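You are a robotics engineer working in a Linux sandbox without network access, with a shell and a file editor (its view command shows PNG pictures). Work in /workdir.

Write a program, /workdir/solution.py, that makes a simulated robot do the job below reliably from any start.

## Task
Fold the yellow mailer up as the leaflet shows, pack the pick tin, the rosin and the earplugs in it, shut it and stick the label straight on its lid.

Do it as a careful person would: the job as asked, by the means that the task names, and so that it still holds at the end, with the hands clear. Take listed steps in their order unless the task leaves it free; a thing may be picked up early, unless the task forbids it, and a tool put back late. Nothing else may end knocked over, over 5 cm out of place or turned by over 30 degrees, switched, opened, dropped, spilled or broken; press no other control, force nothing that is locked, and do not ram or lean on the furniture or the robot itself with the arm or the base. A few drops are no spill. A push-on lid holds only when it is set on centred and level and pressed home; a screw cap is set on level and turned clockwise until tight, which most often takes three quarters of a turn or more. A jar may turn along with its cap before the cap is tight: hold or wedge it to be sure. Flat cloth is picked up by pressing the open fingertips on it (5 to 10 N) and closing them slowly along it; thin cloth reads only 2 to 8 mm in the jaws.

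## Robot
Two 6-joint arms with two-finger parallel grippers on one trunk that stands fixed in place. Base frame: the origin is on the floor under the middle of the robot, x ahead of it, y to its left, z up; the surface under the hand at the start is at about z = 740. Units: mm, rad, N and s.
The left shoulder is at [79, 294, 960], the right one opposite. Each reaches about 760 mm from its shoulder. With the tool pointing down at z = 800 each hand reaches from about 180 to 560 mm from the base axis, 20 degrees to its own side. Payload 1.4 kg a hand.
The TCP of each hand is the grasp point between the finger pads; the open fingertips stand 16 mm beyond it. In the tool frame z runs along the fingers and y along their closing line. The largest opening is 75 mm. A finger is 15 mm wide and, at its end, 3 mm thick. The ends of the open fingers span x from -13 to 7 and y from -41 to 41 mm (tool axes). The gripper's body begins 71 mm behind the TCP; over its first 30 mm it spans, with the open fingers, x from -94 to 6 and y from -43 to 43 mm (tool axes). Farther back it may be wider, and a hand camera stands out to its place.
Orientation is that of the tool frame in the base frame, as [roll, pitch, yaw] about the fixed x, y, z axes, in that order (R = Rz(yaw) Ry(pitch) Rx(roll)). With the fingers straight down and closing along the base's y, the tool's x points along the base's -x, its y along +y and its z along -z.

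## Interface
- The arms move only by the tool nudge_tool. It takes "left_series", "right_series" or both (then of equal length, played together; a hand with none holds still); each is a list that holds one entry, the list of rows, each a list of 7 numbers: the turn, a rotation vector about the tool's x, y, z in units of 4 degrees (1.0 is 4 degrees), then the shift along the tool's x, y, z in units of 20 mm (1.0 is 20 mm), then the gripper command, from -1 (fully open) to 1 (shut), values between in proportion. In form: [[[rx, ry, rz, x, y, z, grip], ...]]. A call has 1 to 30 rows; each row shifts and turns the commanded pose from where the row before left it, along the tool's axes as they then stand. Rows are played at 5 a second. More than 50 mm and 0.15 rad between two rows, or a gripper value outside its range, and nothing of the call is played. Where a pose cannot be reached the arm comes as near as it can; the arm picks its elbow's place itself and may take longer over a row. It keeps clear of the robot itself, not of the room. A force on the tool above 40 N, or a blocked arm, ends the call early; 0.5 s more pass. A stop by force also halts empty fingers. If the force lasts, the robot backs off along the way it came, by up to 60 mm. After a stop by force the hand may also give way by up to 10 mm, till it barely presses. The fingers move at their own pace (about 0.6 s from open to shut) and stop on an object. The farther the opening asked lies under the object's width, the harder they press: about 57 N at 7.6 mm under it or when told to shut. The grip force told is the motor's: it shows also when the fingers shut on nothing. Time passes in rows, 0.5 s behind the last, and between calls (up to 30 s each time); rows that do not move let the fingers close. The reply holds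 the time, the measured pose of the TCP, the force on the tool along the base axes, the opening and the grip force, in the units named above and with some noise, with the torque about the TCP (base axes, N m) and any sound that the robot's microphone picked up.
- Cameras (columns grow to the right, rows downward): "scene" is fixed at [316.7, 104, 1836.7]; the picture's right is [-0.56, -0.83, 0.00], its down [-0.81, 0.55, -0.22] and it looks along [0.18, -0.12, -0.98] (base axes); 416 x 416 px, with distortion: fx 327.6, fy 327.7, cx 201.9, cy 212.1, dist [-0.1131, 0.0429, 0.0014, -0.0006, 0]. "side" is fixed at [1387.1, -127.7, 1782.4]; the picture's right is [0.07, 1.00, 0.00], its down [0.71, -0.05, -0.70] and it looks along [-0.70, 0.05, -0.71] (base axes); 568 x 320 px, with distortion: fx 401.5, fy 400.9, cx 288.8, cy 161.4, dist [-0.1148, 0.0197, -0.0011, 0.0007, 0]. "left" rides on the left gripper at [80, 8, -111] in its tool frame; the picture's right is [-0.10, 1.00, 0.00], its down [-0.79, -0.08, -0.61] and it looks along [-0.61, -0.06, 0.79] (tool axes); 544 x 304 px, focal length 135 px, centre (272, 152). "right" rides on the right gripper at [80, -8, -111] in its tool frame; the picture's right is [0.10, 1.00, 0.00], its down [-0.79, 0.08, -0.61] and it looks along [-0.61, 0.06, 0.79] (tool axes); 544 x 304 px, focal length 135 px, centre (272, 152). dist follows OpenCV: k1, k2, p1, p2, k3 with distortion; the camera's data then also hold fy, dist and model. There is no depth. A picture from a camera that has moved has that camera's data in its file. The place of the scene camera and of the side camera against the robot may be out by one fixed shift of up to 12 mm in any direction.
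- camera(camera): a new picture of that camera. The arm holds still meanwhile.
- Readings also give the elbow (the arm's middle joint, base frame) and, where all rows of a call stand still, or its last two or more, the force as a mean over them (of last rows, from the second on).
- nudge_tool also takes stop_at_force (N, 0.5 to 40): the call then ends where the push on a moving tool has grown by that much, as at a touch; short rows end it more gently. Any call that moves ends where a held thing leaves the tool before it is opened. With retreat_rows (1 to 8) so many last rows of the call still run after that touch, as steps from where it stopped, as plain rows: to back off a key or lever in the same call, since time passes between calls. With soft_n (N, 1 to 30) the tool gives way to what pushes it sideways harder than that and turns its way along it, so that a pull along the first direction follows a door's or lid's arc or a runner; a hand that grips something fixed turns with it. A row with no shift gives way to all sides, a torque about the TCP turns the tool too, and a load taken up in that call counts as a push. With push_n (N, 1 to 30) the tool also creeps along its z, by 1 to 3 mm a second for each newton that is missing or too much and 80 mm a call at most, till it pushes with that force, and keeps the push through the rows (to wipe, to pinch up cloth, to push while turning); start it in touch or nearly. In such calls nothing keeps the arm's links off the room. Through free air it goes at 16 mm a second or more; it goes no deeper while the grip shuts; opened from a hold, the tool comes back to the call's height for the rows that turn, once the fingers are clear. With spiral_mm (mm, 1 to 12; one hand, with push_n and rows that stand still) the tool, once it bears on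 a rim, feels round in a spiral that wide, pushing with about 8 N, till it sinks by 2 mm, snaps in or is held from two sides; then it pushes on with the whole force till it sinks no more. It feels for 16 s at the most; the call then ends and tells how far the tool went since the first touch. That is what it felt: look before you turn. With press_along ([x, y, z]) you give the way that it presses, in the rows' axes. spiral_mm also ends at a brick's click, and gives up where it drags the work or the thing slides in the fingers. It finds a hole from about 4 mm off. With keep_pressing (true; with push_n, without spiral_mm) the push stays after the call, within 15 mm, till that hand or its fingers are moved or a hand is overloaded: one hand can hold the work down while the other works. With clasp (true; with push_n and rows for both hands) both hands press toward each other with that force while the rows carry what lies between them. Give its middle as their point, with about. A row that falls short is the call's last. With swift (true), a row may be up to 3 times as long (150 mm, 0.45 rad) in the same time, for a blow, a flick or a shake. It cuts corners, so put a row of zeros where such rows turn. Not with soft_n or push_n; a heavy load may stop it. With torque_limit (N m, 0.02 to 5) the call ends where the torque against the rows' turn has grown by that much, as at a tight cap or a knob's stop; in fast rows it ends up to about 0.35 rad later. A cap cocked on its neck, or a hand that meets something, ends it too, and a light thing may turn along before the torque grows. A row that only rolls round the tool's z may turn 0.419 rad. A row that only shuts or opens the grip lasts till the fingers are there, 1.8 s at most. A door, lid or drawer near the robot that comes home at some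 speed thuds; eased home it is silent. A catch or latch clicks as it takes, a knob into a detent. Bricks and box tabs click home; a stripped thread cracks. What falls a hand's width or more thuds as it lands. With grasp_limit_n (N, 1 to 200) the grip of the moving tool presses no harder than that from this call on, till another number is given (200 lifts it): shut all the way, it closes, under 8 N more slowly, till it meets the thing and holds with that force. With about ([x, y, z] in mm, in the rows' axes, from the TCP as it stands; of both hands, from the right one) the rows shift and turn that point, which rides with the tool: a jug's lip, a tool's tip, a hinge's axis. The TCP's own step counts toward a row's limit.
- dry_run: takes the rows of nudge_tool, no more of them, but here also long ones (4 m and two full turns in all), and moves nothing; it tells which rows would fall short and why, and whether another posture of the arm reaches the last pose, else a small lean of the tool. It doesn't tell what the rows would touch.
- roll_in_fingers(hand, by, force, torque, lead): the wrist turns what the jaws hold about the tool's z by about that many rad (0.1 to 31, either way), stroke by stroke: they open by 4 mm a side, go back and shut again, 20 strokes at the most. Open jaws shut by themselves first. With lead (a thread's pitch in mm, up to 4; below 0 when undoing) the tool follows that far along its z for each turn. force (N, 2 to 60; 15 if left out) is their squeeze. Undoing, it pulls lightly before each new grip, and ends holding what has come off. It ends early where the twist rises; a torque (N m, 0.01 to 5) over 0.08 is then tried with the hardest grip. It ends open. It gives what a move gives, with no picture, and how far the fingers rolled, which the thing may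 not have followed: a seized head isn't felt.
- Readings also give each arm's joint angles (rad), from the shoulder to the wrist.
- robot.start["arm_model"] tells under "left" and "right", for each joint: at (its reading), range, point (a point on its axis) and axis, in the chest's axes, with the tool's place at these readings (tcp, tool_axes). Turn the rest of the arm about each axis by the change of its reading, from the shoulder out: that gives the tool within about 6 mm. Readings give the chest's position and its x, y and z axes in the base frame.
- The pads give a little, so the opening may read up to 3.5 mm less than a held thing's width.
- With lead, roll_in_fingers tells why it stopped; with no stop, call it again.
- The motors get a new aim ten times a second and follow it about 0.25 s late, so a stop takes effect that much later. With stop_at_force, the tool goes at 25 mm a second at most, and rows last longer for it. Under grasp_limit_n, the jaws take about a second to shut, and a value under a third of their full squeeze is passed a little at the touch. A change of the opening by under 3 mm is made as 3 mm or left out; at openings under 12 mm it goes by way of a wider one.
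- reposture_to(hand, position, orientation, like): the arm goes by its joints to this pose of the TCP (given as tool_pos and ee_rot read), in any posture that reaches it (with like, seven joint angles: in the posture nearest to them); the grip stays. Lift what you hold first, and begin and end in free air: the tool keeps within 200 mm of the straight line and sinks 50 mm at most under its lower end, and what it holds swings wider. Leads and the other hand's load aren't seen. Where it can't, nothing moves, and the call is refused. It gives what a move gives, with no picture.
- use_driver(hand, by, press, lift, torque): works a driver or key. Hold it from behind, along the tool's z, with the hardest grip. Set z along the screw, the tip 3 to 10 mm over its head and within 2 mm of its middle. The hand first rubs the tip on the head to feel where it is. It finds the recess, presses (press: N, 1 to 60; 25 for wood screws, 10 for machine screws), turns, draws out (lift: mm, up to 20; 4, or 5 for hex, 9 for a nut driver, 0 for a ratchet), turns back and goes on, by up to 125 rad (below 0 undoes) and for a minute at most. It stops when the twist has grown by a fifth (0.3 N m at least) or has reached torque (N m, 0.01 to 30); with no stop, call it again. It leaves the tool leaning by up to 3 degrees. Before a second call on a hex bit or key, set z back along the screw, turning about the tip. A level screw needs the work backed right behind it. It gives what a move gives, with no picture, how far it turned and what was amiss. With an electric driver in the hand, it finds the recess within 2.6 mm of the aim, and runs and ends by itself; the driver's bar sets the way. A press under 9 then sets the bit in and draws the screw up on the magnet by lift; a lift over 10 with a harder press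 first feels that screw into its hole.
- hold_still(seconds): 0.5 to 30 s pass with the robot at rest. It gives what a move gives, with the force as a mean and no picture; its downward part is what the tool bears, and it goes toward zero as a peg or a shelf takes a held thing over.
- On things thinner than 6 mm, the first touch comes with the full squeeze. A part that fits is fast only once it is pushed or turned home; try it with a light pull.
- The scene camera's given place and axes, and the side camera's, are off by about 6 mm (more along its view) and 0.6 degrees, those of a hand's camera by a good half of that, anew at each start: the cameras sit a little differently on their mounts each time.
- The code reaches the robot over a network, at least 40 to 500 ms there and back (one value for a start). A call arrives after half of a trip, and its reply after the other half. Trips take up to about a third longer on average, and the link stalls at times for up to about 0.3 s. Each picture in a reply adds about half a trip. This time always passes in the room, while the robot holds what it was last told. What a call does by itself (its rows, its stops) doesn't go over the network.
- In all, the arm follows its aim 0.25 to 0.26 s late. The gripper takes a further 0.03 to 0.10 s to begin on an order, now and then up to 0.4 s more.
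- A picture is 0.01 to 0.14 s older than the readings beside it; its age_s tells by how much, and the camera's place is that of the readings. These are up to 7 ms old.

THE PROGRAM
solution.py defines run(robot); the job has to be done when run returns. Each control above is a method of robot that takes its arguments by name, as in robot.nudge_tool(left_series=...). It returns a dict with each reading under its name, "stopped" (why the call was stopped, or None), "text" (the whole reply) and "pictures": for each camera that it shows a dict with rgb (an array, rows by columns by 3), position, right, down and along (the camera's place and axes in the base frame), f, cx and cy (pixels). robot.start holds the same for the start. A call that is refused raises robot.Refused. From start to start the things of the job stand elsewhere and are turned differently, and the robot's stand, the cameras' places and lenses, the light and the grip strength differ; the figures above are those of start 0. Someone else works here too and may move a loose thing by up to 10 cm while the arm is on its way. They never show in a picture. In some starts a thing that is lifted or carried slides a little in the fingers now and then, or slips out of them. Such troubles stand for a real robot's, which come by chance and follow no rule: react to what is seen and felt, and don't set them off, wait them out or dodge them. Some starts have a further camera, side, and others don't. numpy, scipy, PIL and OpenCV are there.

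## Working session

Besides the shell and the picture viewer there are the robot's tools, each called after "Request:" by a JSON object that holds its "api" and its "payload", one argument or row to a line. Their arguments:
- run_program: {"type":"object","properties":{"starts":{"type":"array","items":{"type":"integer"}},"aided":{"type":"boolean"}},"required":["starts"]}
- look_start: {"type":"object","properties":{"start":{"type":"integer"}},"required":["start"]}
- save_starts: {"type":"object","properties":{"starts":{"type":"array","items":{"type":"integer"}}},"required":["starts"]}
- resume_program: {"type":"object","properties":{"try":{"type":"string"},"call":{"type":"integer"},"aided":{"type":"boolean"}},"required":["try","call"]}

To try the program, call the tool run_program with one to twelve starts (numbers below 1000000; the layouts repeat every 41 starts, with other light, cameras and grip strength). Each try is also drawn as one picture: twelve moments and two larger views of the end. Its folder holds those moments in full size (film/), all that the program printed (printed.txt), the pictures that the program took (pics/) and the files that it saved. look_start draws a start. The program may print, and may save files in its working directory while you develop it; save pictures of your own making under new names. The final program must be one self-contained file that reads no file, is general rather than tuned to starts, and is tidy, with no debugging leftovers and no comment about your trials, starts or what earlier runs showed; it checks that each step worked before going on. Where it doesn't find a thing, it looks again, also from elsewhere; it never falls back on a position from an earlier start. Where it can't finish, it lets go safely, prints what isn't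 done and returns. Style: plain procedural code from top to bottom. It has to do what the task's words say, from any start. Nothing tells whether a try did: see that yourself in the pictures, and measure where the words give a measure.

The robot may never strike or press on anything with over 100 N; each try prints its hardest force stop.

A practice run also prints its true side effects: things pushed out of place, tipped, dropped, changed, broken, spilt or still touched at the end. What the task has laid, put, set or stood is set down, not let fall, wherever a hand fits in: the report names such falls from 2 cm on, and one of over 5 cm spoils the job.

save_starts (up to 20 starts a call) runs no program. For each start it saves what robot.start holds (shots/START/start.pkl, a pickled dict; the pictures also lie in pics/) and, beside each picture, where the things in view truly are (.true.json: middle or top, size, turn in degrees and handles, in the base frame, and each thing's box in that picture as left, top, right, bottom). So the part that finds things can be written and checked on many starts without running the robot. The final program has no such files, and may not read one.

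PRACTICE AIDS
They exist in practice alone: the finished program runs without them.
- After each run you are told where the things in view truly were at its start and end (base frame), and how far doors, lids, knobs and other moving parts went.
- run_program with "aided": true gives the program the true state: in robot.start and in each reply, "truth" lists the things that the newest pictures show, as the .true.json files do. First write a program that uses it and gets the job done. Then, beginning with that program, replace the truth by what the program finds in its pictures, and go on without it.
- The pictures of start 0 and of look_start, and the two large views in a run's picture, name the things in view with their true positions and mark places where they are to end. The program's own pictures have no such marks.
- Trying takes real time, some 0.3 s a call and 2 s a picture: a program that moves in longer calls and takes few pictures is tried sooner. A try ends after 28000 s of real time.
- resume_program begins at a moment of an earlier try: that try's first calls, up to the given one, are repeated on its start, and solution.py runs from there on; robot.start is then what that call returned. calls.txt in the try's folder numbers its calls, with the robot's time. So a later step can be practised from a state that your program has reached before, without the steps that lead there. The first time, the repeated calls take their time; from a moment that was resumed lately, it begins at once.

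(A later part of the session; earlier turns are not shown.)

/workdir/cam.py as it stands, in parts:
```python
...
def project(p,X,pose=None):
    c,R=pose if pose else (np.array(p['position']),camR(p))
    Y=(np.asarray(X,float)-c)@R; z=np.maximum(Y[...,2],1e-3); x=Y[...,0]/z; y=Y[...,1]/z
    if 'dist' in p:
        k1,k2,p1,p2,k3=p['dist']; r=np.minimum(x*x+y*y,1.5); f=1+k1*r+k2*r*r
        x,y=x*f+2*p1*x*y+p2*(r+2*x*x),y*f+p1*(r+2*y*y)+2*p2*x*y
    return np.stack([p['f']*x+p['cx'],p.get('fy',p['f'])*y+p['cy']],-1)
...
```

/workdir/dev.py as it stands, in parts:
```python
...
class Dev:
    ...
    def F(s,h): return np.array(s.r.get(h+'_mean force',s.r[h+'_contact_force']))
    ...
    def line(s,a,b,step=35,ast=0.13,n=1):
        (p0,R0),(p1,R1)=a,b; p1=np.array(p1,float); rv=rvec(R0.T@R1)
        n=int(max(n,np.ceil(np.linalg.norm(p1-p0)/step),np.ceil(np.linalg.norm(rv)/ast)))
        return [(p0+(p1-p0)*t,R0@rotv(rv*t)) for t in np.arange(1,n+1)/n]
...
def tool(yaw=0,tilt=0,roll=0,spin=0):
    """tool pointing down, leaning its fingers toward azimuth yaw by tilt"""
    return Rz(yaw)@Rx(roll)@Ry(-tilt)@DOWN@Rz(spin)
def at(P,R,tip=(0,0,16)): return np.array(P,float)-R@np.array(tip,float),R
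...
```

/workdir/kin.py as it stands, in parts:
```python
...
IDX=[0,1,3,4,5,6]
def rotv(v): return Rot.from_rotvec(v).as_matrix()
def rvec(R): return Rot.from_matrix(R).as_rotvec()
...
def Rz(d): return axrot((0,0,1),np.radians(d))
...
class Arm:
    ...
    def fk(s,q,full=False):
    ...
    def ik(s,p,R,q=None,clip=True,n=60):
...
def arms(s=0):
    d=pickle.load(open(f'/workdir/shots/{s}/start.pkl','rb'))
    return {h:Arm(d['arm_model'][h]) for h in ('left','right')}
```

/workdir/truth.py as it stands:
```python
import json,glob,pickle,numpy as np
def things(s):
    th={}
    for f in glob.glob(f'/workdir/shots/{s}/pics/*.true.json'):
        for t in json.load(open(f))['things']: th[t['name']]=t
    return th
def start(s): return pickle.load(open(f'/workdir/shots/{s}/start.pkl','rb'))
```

View /workdir/v/m.png

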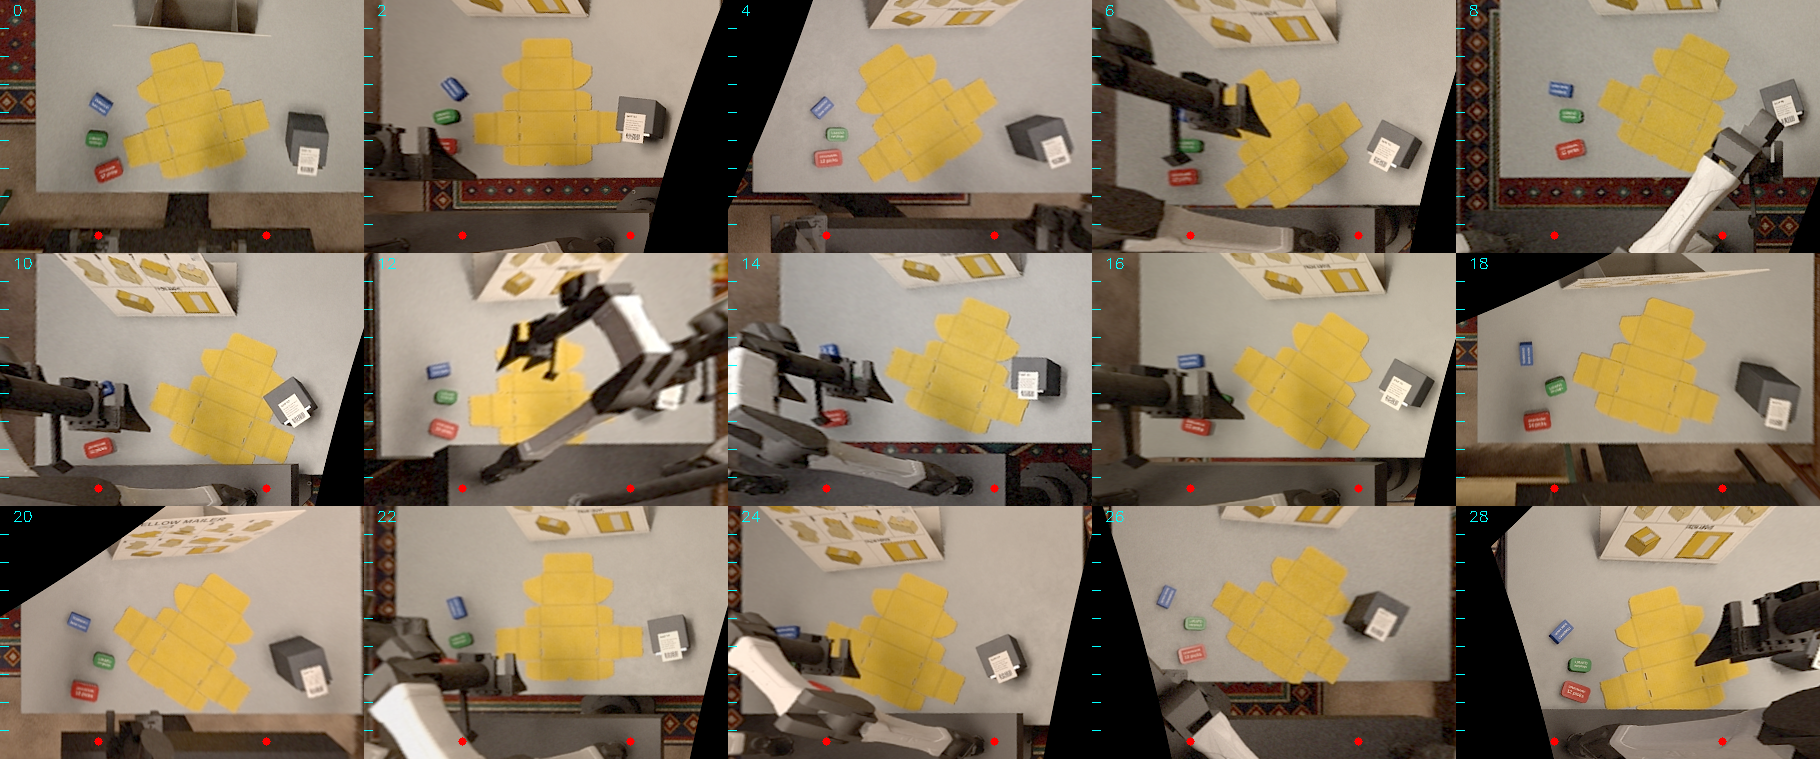

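```bash
cd /workdir; cat > reach.py <<'E'
from dev import *
A=arms(0); a=A['left']; print(np.round(np.degrees(a.lim)).tolist())
def ok(P,R,tip=TIP):
    p,R=at(P,R,tip)
    for q0 in (None,[.8,1,1,1,1.5,1.5],[.8,1,1,1,1.5,-1.5]):
        q,e=a.ik(p,R,q0)
        if e<.5: return q
print('max lean back (toward -x), spin -90/90; rows x, cols y')
for x in (400,450,500,530,560,590,620):
    r=[]
    for y in (0,60,120,180):
        b=None
        for t in range(-30,70,5):
            if any(ok((x,y,741),tool(0,-t,0,s)) is not None for s in (90,-90)): b=t
        r.append(b)
    print(x,r)
print('lateral roll range at z=800, tilt 0 / tilt 20')
for x in (300,350,400,450,500,550):
    r=[]
    for y in (0,100,200):
        for tl in (0,20):
            o=[t for t in range(-90,91,10) if ok((x,y,800),tool(0,tl,t)) is not None]; r.append((min(o),max(o)) if o else None)
    print(x,r)
print('height: vertical tool max z / lean back at z=950')
for x in (300,350,400,450,500,550):
    print(x,[max([z for z in range(740,1200,20) if ok((x,y,z),tool(0)) is not None],default=None) for y in (0,100)],[max([t for t in range(-40,70,5) if ok((x,y,950),tool(0,-t)) is not None],default=None) for y in (0,100)])
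E
time python reach.py; python - <<'E'
from truth import *
import numpy as np
from kin import *
for s in range(40):
    t=things(s); m=t['yellow mailer']; its=[t.get(k) for k in('pick tin','rosin','earplugs')]
    def cor(o): 
        return np.array([o['centre'][:2]+Rz(o['yaw'])[:2,:2]@[a*o['size'][0]/2,b*o['size'][1]/2] for a in(1,-1) for b in (1,-1)])
    C=np.vstack([cor(o) for o in its if o]); l=t['label']
    f=np.array(l['centre'][:2])+38*Rz(l['yaw']+90)[:2,0]; F=np.array([f+Rz(l['yaw'])[:2,:2]@[a*60,b*59] for a in(1,-1) for b in (1,-1)])
    print(s,m['centre'][:2],m['yaw']+90,'items ymin',round(C[:,1].min()),'feeder ymax',round(F[:,1].max()),'x',round(F[F[:,1].argmax(),0]),'gap',round(C[:,1].min()-F[:,1].max()),end=' | ' if s%2==0 else '\n')
E
```

```text
[[-148.0, 173.0], [-88.0, 118.0], [2.0, 175.0], [-88.0, 88.0], [2.0, 178.0], [-118.0, 118.0]]
max lean back (toward -x), spin -90/90; rows x, cols y
400 [15, 30, 30, 35]
450 [5, 20, 25, 25]
500 [-10, 10, 15, 15]
530 [-15, 5, 10, 10]
560 [-20, -5, 0, 5]
590 [-15, -10, -5, -5]
620 [-25, -15, -10, -10]
lateral roll range at z=800, tilt 0 / tilt 20
300 [(-80, 20), (-70, 30), (-80, 40), (-70, 50), (-80, 60), (-80, 70)]
350 [(-80, 20), (-70, 30), (-80, 30), (-70, 50), (-80, 50), (-80, 70)]
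400 [(-80, 10), (-80, 30), (-80, 30), (-80, 50), (-80, 50), (-80, 70)]
450 [(-90, 0), (-80, 20), (-90, 20), (-80, 40), (-70, 40), (-80, 60)]
500 [(-90, -20), (-90, 10), (-90, 0), (-90, 30), (-70, 20), (-90, 60)]
550 [(-90, -50), (-90, -10), (-90, -40), (-90, 20), (-40, -30), (-90, 50)]
height: vertical tool max z / lean back at z=950
300 [960, 1000] [5, 10]
350 [940, 980] [-5, 5]
400 [900, 960] [-10, 0]
450 [800, 900] [-20, -5]
500 [None, 820] [-25, -15]
550 [None, None] [-35, -25]
0 [432.0, -45.0] 16.0 items ymin 206 feeder ymax -359 x 394 gap 565 | 1 [391.0, -91.0] -27.0 items ymin 225 feeder ymax -310 x 361 gap 535
2 [447.0, -15.0] 0.0 items ymin 261 feeder ymax -302 x 411 gap 563 | 3 [464.0, -165.0] -22.0 items ymin 110 feeder ymax -453 x 448 gap 562
4 [441.0, -37.0] 33.0 items ymin 245 feeder ymax -303 x 457 gap 548 | 5 [372.0, -95.0] -7.0 items ymin 165 feeder ymax -389 x 453 gap 554
6 [343.0, -87.0] 35.0 items ymin 219 feeder ymax -378 x 341 gap 597 | 7 [446.0, -189.0] -19.0 items ymin 152 feeder ymax -454 x 512 gap 605
8 [459.0, -125.0] -25.0 items ymin 163 feeder ymax -444 x 554 gap 607 | 9 [342.0, -113.0] 17.0 items ymin 228 feeder ymax -383 x 413 gap 610
10 [307.0, -142.0] -22.0 items ymin 222 feeder ymax -323 x 381 gap 545 | 11 [324.0, -109.0] -17.0 items ymin 161 feeder ymax -418 x 419 gap 579
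12 [334.0, 1.0] 1.0 items ymin 307 feeder ymax -299 x 334 gap 606 | 13 [320.0, -131.0] 37.0 items ymin 171 feeder ymax -401 x 340 gap 572
14 [416.0, -164.0] -21.0 items ymin 165 feeder ymax -412 x 379 gap 577 | 15 [368.0, 55.0] -38.0 items ymin 283 feeder ymax -283 x 379 gap 566
16 [380.0, -100.0] -33.0 items ymin 135 feeder ymax -411 x 396 gap 546 | 17 [404.0, 3.0] -47.0 items ymin 246 feeder ymax -342 x 476 gap 587
18 [419.0, -24.0] -17.0 items ymin 254 feeder ymax -337 x 403 gap 591 | 19 [372.0, 39.0] -27.0 items ymin 292 feeder ymax -252 x 440 gap 544
20 [363.0, 9.0] -34.0 items ymin 242 feeder ymax -292 x 418 gap 533 | 21 [444.0, -87.0] -25.0 items ymin 181 feeder ymax -423 x 418 gap 604
22 [402.0, -88.0] 1.0 items ymin 244 feeder ymax -379 x 473 gap 623 | 23 [445.0, -24.0] 4.0 items ymin 236 feeder ymax -391 x 370 gap 627
24 [339.0, 45.0] -23.0 items ymin 239 feeder ymax -280 x 382 gap 519 | 25 [334.0, 12.0] 18.0 items ymin 279 feeder ymax -341 x 436 gap 620
26 [444.0, -20.0] -33.0 items ymin 243 feeder ymax -232 x 471 gap 475 | 27 [366.0, 29.0] -33.0 items ymin 279 feeder ymax -285 x 456 gap 564
28 [280.0, -114.0] 15.0 items ymin 185 feeder ymax -448 x 332 gap 633 | 29 [435.0, -36.0] 32.0 items ymin 209 feeder ymax -366 x 423 gap 574
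30 [381.0, 3.0] -24.0 items ymin 233 feeder ymax -333 x 372 gap 566 | 31 [329.0, -120.0] 8.0 items ymin 154 feeder ymax -374 x 431 gap 528
32 [342.0, -82.0] 28.0 items ymin 158 feeder ymax -403 x 398 gap 560 | 33 [409.0, -47.0] -10.0 items ymin 230 feeder ymax -392 x 415 gap 621
34 [425.0, -89.0] 27.0 items ymin 228 feeder ymax -299 x 450 gap 527 | 35 [311.0, -190.0] 24.0 items ymin 117 feeder ymax -444 x 348 gap 561
36 [426.0, -60.0] -22.0 items ymin 207 feeder ymax -440 x 380 gap 647 | 37 [301.0, -33.0] -10.0 items ymin 192 feeder ymax -335 x 384 gap 527
38 [322.0, -46.0] -12.0 items ymin 221 feeder ymax -371 x 400 gap 592 | 39 [319.0, -11.0] 50.0 items ymin 261 feeder ymax -319 x 295 gap 579
real	0m55.931s
user	0m54.974s
sys	0m0.038s
```

```bash
cd /workdir
cat > lag.py <<'E'
import pickle,glob
from dev import *
A=arms(0)
def grav(a,q):
    p,R,J,Ps=a.fk(q,True); ax=J[3:].T
    pts=[((Ps[1]+Ps[2])/2,1.2,1),((Ps[2]+Ps[3])/2,1.0,2),(Ps[4],.6,3),(p+R@[-40,0,-100],.7,5)]
    t=np.zeros(6)
    for x,m,k in pts:
        for j in range(k+1): t[j]+=ax[j]@np.cross((x-Ps[j])/1000,[0,0,-9.8*m])
    return t
for run in sorted(glob.glob('runs/016_*')):
    L=pickle.load(open(run+'/log.pkl','rb'))
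    for h in H:
        rows=[];prev=None
        for e in L:
            if e['kind']!='move': continue
            q=np.array(e['r'][h+'_joint angles'])[IDX]; qc=A[h].ik(*e['cmd'][h],q)[0]
            if prev is not None and np.abs(qc-prev[0]).max()>.05:
                p0,R0=prev[1]; p1,R1=e['cmd'][h]; t=.93
                qb=A[h].ik(p0+(p1-p0)*t,R0@rotv(rvec(R0.T@R1)*t),qc)[0]
                rows.append(np.r_[qc-q,qc-qb,grav(A[h],q)])
            prev=(qc,e['cmd'][h])
        R=np.array(rows); o=[]
        for j in range(6):
            m=np.abs(R[:,6+j])>.004; X=np.c_[np.sign(R[m,6+j]),np.ones(m.sum())]; c=np.linalg.lstsq(X,R[m,j]*1e3,rcond=None)[0]
            o.append(f'{c[0]:4.1f} {c[1]:5.1f} ({(R[m,j]*1e3-X@c).std():.1f})')
        print(run[8:],h[0],' | '.join(o))
E
python lag.py; python - <<'E'
import pickle
d=pickle.load(open('/workdir/shots/12/start.pkl','rb')); print(d['text'][:1500]); print(d.keys())
E
```

```text
_start18 l  4.4   1.1 (1.8) | 11.7   1.0 (6.9) |  6.7  -3.0 (8.8) |  4.8   1.8 (6.9) |  6.3  -1.6 (2.6) |  6.4  -3.2 (2.5)
_start18 r  4.3   0.6 (3.9) | 14.7  -0.2 (8.7) | 10.5  -1.3 (14.4) |  8.2  -2.8 (7.2) |  7.5  -0.6 (3.4) |  9.0  -4.5 (2.8)
_start22 l  3.4   2.7 (2.6) | 13.9  -3.7 (5.0) |  9.3   2.4 (5.3) |  8.3  -5.2 (4.3) |  6.9   2.1 (3.1) |  4.9  -0.4 (2.9)
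_start22 r  2.9   0.1 (3.1) | 11.3   3.4 (6.2) | 11.3  -3.4 (7.8) |  6.0  -0.8 (8.2) |  5.6   1.8 (4.6) |  5.5  -2.0 (4.1)
_start33 l  8.1  -2.4 (8.4) | 16.1  -2.1 (15.7) | 10.3  -0.4 (16.7) |  6.8  -0.9 (9.3) |  8.5  -1.4 (9.1) |  6.7  -0.1 (6.6)
_start33 r  3.6  -1.4 (3.9) | 14.3  -0.1 (6.5) | 12.1  -2.9 (7.3) |  9.6   0.6 (5.2) |  7.7  -0.2 (2.9) |  8.0  -1.9 (3.2)
_start5 l  4.3  -2.6 (3.7) | 15.7   0.5 (5.4) | 12.9  -0.3 (9.0) |  5.4   0.5 (6.0) |  7.5  -1.5 (4.5) |  7.9  -1.5 (2.8)
_start5 r  5.1   1.6 (2.6) | 11.4  -0.8 (4.8) |  8.0  -1.2 (6.6) |  6.9  -2.4 (6.5) |  6.8   2.5 (3.5) |  8.3   1.8 (5.2)
_start9 l  4.4  -1.8 (1.7) | 15.9   1.4 (5.4) | 11.3  -8.7 (7.5) |  5.1   4.7 (4.9) |  7.7  -2.2 (1.8) |  9.0  -2.8 (3.0)
_start9 r  5.6  -0.4 (4.6) | 11.5  -3.7 (6.7) | 10.0  -0.4 (8.5) |  8.3  -0.3 (7.3) |  9.1   1.4 (2.8) |  6.5  -0.2 (6.1)
time: 0.0
left_tool_pos: [358.2, 309.7, 955.6]
left_ee_rot: [-3.141, -0.016, 3.131]
left_contact_force: [-1.1, -0.7, 0.0]
left_wrist_torque: [-0.01, 0.01, 0.01]
left_opening: 75.0
left_grip_force: 0.1
left_joint angles: [-0.026, 0.288, 0.0, 1.595, 1.276, 1.571, -0.038]
left_elbow: [154.9, 303.2, 1212.9]
right_tool_pos: [270.0, -45.2, 994.8]
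right_ee_rot: [-3.14, 0.005, -3.138]
right_contact_force: [0.0, -0.7, 0.3]
right_wrist_torque: [0.02, -0.02, -0.02]
right_opening: 75.0
right_grip_force: 0.0
right_joint angles: [0.791, 0.342, 0.0, 1.365, 1.435, 1.576, 0.787]
right_elbow: [136.0, -222.8, 1209.1]
chest position: [0.0, 0.1, 960.2]
chest axes: [[1.0, 0.0, 0.0], [0.0, 1.0, 0.0], [0.0, 0.0, 1.0]]
dict_keys(['stopped', 'text', 'time', 'left_tool_pos', 'left_ee_rot', 'left_contact_force', 'left_wrist_torque', 'left_opening', 'left_grip_force', 'left_joint angles', 'left_elbow', 'right_tool_pos', 'right_ee_rot', 'right_contact_force', 'right_wrist_torque', 'right_opening', 'right_grip_force', 'right_joint angles', 'right_elbow', 'chest position', 'chest axes', 'pictures', 'arm_model'])
```

```bash
mkdir -p /workdir/src; cd /workdir; cat > src/10_motion.py <<'E'
"""Fold the mailer, pack it, shut it and label it.

Lengths are in mm, forces in N, angles of poses and creases in degrees.
"""
from collections import namedtuple
from types import SimpleNamespace

import cv2
import numpy as np
from scipy.ndimage import map_coordinates
from scipy.spatial.transform import Rotation

HANDS = ('left', 'right')
SIDE = {'left': 1, 'right': -1}
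OTHER = {'left': 'right', 'right': 'left'}
TABLE = 740.0
UP = np.array([0.0, 0.0, 1.0])

S = SimpleNamespace()  # the robot and all that is known so far


class GiveUp(Exception):
    """A step of the job cannot be done."""


# ---------------------------------------------------------------- geometry

def turn(axis, rad):
    x, y, z = axis
    k = np.array([[0, -z, y], [z, 0, -x], [-y, x, 0]])
    return np.eye(3) + np.sin(rad) * k + (1 - np.cos(rad)) * k @ k


def rot_x(deg):
    return turn((1, 0, 0), np.radians(deg))


def rot_y(deg):
    return turn((0, 1, 0), np.radians(deg))


def rot_z(deg):
    return turn((0, 0, 1), np.radians(deg))


def from_vector(vector):
    size = np.linalg.norm(vector)
    return turn(vector / size, size) if size > 1e-12 else np.eye(3)


def to_vector(rot):
    return Rotation.from_matrix(rot).as_rotvec()


def vec(*values):
    return np.array(values, float)


def unit(vector):
    return vector / np.linalg.norm(vector, axis=-1, keepdims=True).clip(1e-9)


def cos(deg):
    return np.cos(np.radians(deg))


def sin(deg):
    return np.sin(np.radians(deg))


def wrap(deg, period=360):
    return (deg + period / 2) % period - period / 2


def tool(yaw=0, tilt=0, roll=0, spin=0):
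    """Tool pointing down, its fingers tilted ahead and rolled to the left, all turned by yaw."""
    return rot_z(yaw) @ rot_x(roll) @ rot_y(-tilt) @ np.diag([-1.0, 1, -1]) @ rot_z(spin)


# ---------------------------------------------------------------- arms

JOINTS = [0, 1, 3, 4, 5, 6]                         # the readings that belong to real joints
STIFFNESS = vec(80, 80, 80, 10, 10, 10)             # N m / rad
STICTION = vec(4.5, 14, 11, 7, 7.5, 7) / 1000       # rad by which a joint trails its aim
TIP = vec(-3, 0, 16)                                # end of the shut fingers in the tool frame
OPEN, SHUT = 75, 0

Way = namedtuple('Way', 'point rot force tip', defaults=((0, 0, 0), TIP))


def read_arm(hand):
    model = S.reading['arm_model'][hand]
    chest = np.array(S.reading['chest position'])
    return SimpleNamespace(
        at=np.array(model['at'])[JOINTS], limits=np.array(model['range'])[JOINTS],
        points=np.array(model['point'])[JOINTS] + chest, axes=unit(np.array(model['axis'])[JOINTS]),
        tcp=np.array(model['tcp']) + chest, rot=Rotation.from_matrix(np.array(model['tool_axes']).T).as_matrix(),
        offset=np.zeros(6), mount=np.zeros(6), opening=OPEN)


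def forward(hand, q):
    """Place, orientation and Jacobian of the TCP."""
    arm = S.arm[hand]
    rot, shift, points, axes = np.eye(3), np.zeros(3), [], []
    for point, axis, angle in zip(arm.points, arm.axes, q - arm.at):
        points.append(rot @ point + shift)
        axes.append(rot @ axis)
        rot = rot @ turn(axis, angle)
        shift = points[-1] - rot @ point
    tcp = rot @ arm.tcp + shift
    return tcp, rot @ arm.rot, np.vstack([np.cross(axes, tcp - points).T, np.transpose(axes)])


def inverse(hand, tcp, rot, near):
    """Joint angles for a pose, or None where it is out of reach."""
    arm = S.arm[hand]
    low, high = (arm.limits + arm.offset[:, None] + [0.03, -0.03]).T
    weight = vec(1, 1, 1, 200, 200, 200)
    for q in (near, vec(0.5, 0.7, 1.4, 0.7, 1.57, 1.2), vec(0.5, 0.7, 1.4, 0.7, 1.57, -1.2)):
        for _ in range(40):
            here, facing, jacobian = forward(hand, q)
            miss = np.r_[tcp - here, to_vector(rot @ facing.T)] * weight
            if np.linalg.norm(miss) < 0.05:
                return q
            jacobian = jacobian * weight[:, None]
            change = np.linalg.solve(jacobian.T @ jacobian + 25 * np.eye(6), jacobian.T @ miss)
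            q = np.clip(q + change * min(1, 0.4 / np.abs(change).max()), low, high)
    return None


def joints_for(hand, way, near=None):
    near = S.arm[hand].goal if near is None else near
    return inverse(hand, way.point - way.rot @ way.tip, way.rot, near)


def read_joints(hand):
    return np.array(S.reading[hand + '_joint angles'])[JOINTS]


def read_pose(hand):
    return (np.array(S.reading[hand + '_tool_pos']),
            Rotation.from_euler('xyz', S.reading[hand + '_ee_rot']).as_matrix())


def where(hand, tip=TIP):
    """Where a point of the tool really is, and how the tool is turned."""
    tcp, rot, _ = forward(hand, read_joints(hand) + S.arm[hand].offset)
    return Way(tcp + rot @ tip, rot, tip=tip)


def felt(hand):
    return np.array(S.reading.get(hand + '_mean force', S.reading[hand + '_contact_force']))


def opening(hand):
    return S.reading[hand + '_opening']


def take_over(hand):
    """Plan on from where the arm has come to rest."""
    arm = S.arm[hand]
    arm.aim, arm.goal = read_pose(hand), read_joints(hand) + arm.offset
    arm.force, arm.drift = np.zeros(3), np.zeros(6)


def aim_for(hand, q, force, tip):
    """The pose to command so that the soft arm rests at q while its tip pushes with this force."""
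    arm = S.arm[hand]
    arm.drift = np.clip(arm.drift + (q - arm.goal) / 0.004, -1, 1)
    arm.goal, arm.force = q, force
    _, rot, jacobian = forward(hand, q)
    torque = (jacobian[:3].T @ force + jacobian[3:].T @ np.cross(rot @ tip, force)) / 1000
    motors = q - arm.offset + torque / STIFFNESS + arm.drift * STICTION
    return forward(hand, np.clip(motors, *(arm.limits + [0.005, -0.005]).T))[:2]


def plan(hand, ways, step):
    """Aims that lead the tip along straight lines through these ways."""
    arm, aims = S.arm[hand], []
    for way in ways:
        tcp, rot, _ = forward(hand, arm.goal)
        point, force, swing = tcp + rot @ way.tip, arm.force, to_vector(rot.T @ way.rot)
        rows = np.linalg.norm([way.point - point, swing, way.force - force], axis=1) / (step, 0.1, 4)
        rows = max(1, int(np.ceil(rows.max() - 0.02)))
        for share in np.arange(1, rows + 1) / rows:
            between = Way(point + share * (way.point - point), rot @ from_vector(share * swing), tip=way.tip)
            q = joints_for(hand, between)
            if q is None or np.abs(q - arm.goal).max() > 0.7:
                take_over(hand)
                raise GiveUp(f'the {hand} hand cannot reach {np.round(between.point)}')
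            aims.append(aim_for(hand, q, force + share * (way.force - force), way.tip))
    return aims


def rows_to(hand, aims):
    """Rows of nudge_tool that pass through these aims."""
    arm, rows = S.arm[hand], []
    for tcp, rot in aims:
        start, facing = arm.aim
        swing = to_vector(facing.T @ rot)
        parts = int(max(np.linalg.norm(tcp - start) / 49, np.linalg.norm(swing) / 0.147)) + 1
        for part in range(parts):
            shift = (facing @ from_vector(swing * part / parts)).T @ (tcp - start)
            row = np.r_[np.degrees(swing) / 4 / parts, shift / 20 / parts, 1 - 2 * arm.opening / OPEN]
            rows.append(row.tolist())
        arm.aim = (tcp, rot)
    return rows


def play(aims, rest=0, **options):
    """Play the aims of one or both hands; tells whether they were played to their end."""
    rows = {hand: rows_to(hand, aims[hand]) for hand in aims}
    count = max(map(len, rows.values())) + rest
    for hand in rows:
        rows[hand] += rows_to(hand, [S.arm[hand].aim] * (count - len(rows[hand])))
    for first in range(0, count, 30):
        series = {hand + '_series': [rows[hand][first:first + 30]] for hand in rows}
        S.reading = S.robot.nudge_tool(**series, **options)
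        if S.reading['stopped'] or 'out of reach' in S.reading['text']:
            for hand in rows:
                take_over(hand)
            return False
    return True


def move(hand, *ways, step=30, rest=0, jaws=None, **options):
    """Lead the tip along straight lines, by step mm a row."""
    if jaws is not None:
        S.arm[hand].opening = jaws
    return play({hand: plan(hand, ways, step)}, rest, **options)


def plan_swing(hand, ways):
    """Aims that turn all joints evenly from way to way."""
    arm, aims = S.arm[hand], []
    for way in ways:
        start, end = arm.goal, joints_for(hand, way)
        if end is None:
            take_over(hand)
            raise GiveUp(f'the {hand} hand cannot reach {np.round(way.point)}')
        rows = int(np.linalg.norm((end - start) * vec(1.3, 1, 1, 1, 1, 1)) / 0.12) + 1
        aims += [aim_for(hand, start + (end - start) * row / rows, np.zeros(3), TIP) for row in range(1, rows + 1)]
    return aims


def swing(hand, *ways, rest=0, jaws=None):
    """Go through free air."""
    if jaws is not None:
        S.arm[hand].opening = jaws
    return play({hand: plan_swing(hand, ways)}, rest)


def settle(hand, within=1.5):
    """Take up what the joints' friction has left of the last move."""
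    arm = S.arm[hand]
    for _ in range(3):
        miss = arm.goal - arm.offset - read_joints(hand)
        if np.linalg.norm(forward(hand, arm.goal)[0] - where(hand, np.zeros(3)).point) < within:
            return
        off = np.abs(miss) > 0.002
        onward = arm.drift * miss > 0
        drift = np.where(onward, arm.drift + miss / STICTION, 0.9 * np.sign(miss))
        arm.drift = np.where(off, drift, 0).clip(-2.5, 2.5)
        motors = arm.goal - arm.offset + arm.drift * STICTION
        play({hand: [forward(hand, np.clip(motors, *(arm.limits + [0.005, -0.005]).T))[:2]]}, rest=1)


def set_jaws(hand, width, rest=3, **options):
    S.arm[hand].opening = width
    return play({hand: []}, rest, **options)


def wait(seconds):
    S.reading = S.robot.hold_still(seconds=seconds)


def begin(robot):
    S.robot, S.reading = robot, robot.start
    S.arm = {hand: read_arm(hand) for hand in HANDS}
    for hand in HANDS:
        take_over(hand)
E
cat > v/g.py <<'E'
import sys; sys.path.insert(0,'/workdir')
from truth import *; from cam import *
T=[]
for s,(x,y,w) in ((14,(0,0,0)),(6,(0,0,0)),(12,(0,0,0)),(28,(0,0,0)),(22,(0,0,0)),(10,(0,0,0))):
    d=start(s); p=d['pictures']['side']; h=min(('left','right'),key=lambda h:np.linalg.norm(np.array(d[h+'_tool_pos'])-p['position']))
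    tp=np.array(d[h+'_tool_pos']); R=Rot.from_euler('xyz',d[h+'_ee_rot']).as_matrix()
    u=project(p,tp+R@[0,0,-90]); k=3
    a=cv2.warpAffine(p['rgb'],np.float32([[k,0,250-k*u[0]],[0,k,250-k*u[1]]]),(500,500),flags=cv2.INTER_CUBIC); a=(255*(a/255)**.5).astype('u1').copy()
    f=lambda X:tuple(((project(p,tp+R@np.array(X,float))-u)*k+250).astype(int).tolist())
    for X in [(7,41,16),(7,-41,16),(80,8 if h=='left' else -8,-111),(-44,0,-166)]: cv2.circle(a,f(X),3,(255,0,0),-1)
    import itertools
    C=list(itertools.product((-94,6),(-43,43),(-71,-101)))
    for A in C:
        for B in C:
            if sum(i!=j for i,j in zip(A,B))==1: cv2.line(a,f(A),f(B),(0,255,0))
    T.append(a)
cv2.imwrite('/workdir/v/m.png',np.vstack([np.hstack(T[:3]),np.hstack(T[3:])])[...,::-1])
E
python v/g.py
```

```text
(no output)
```

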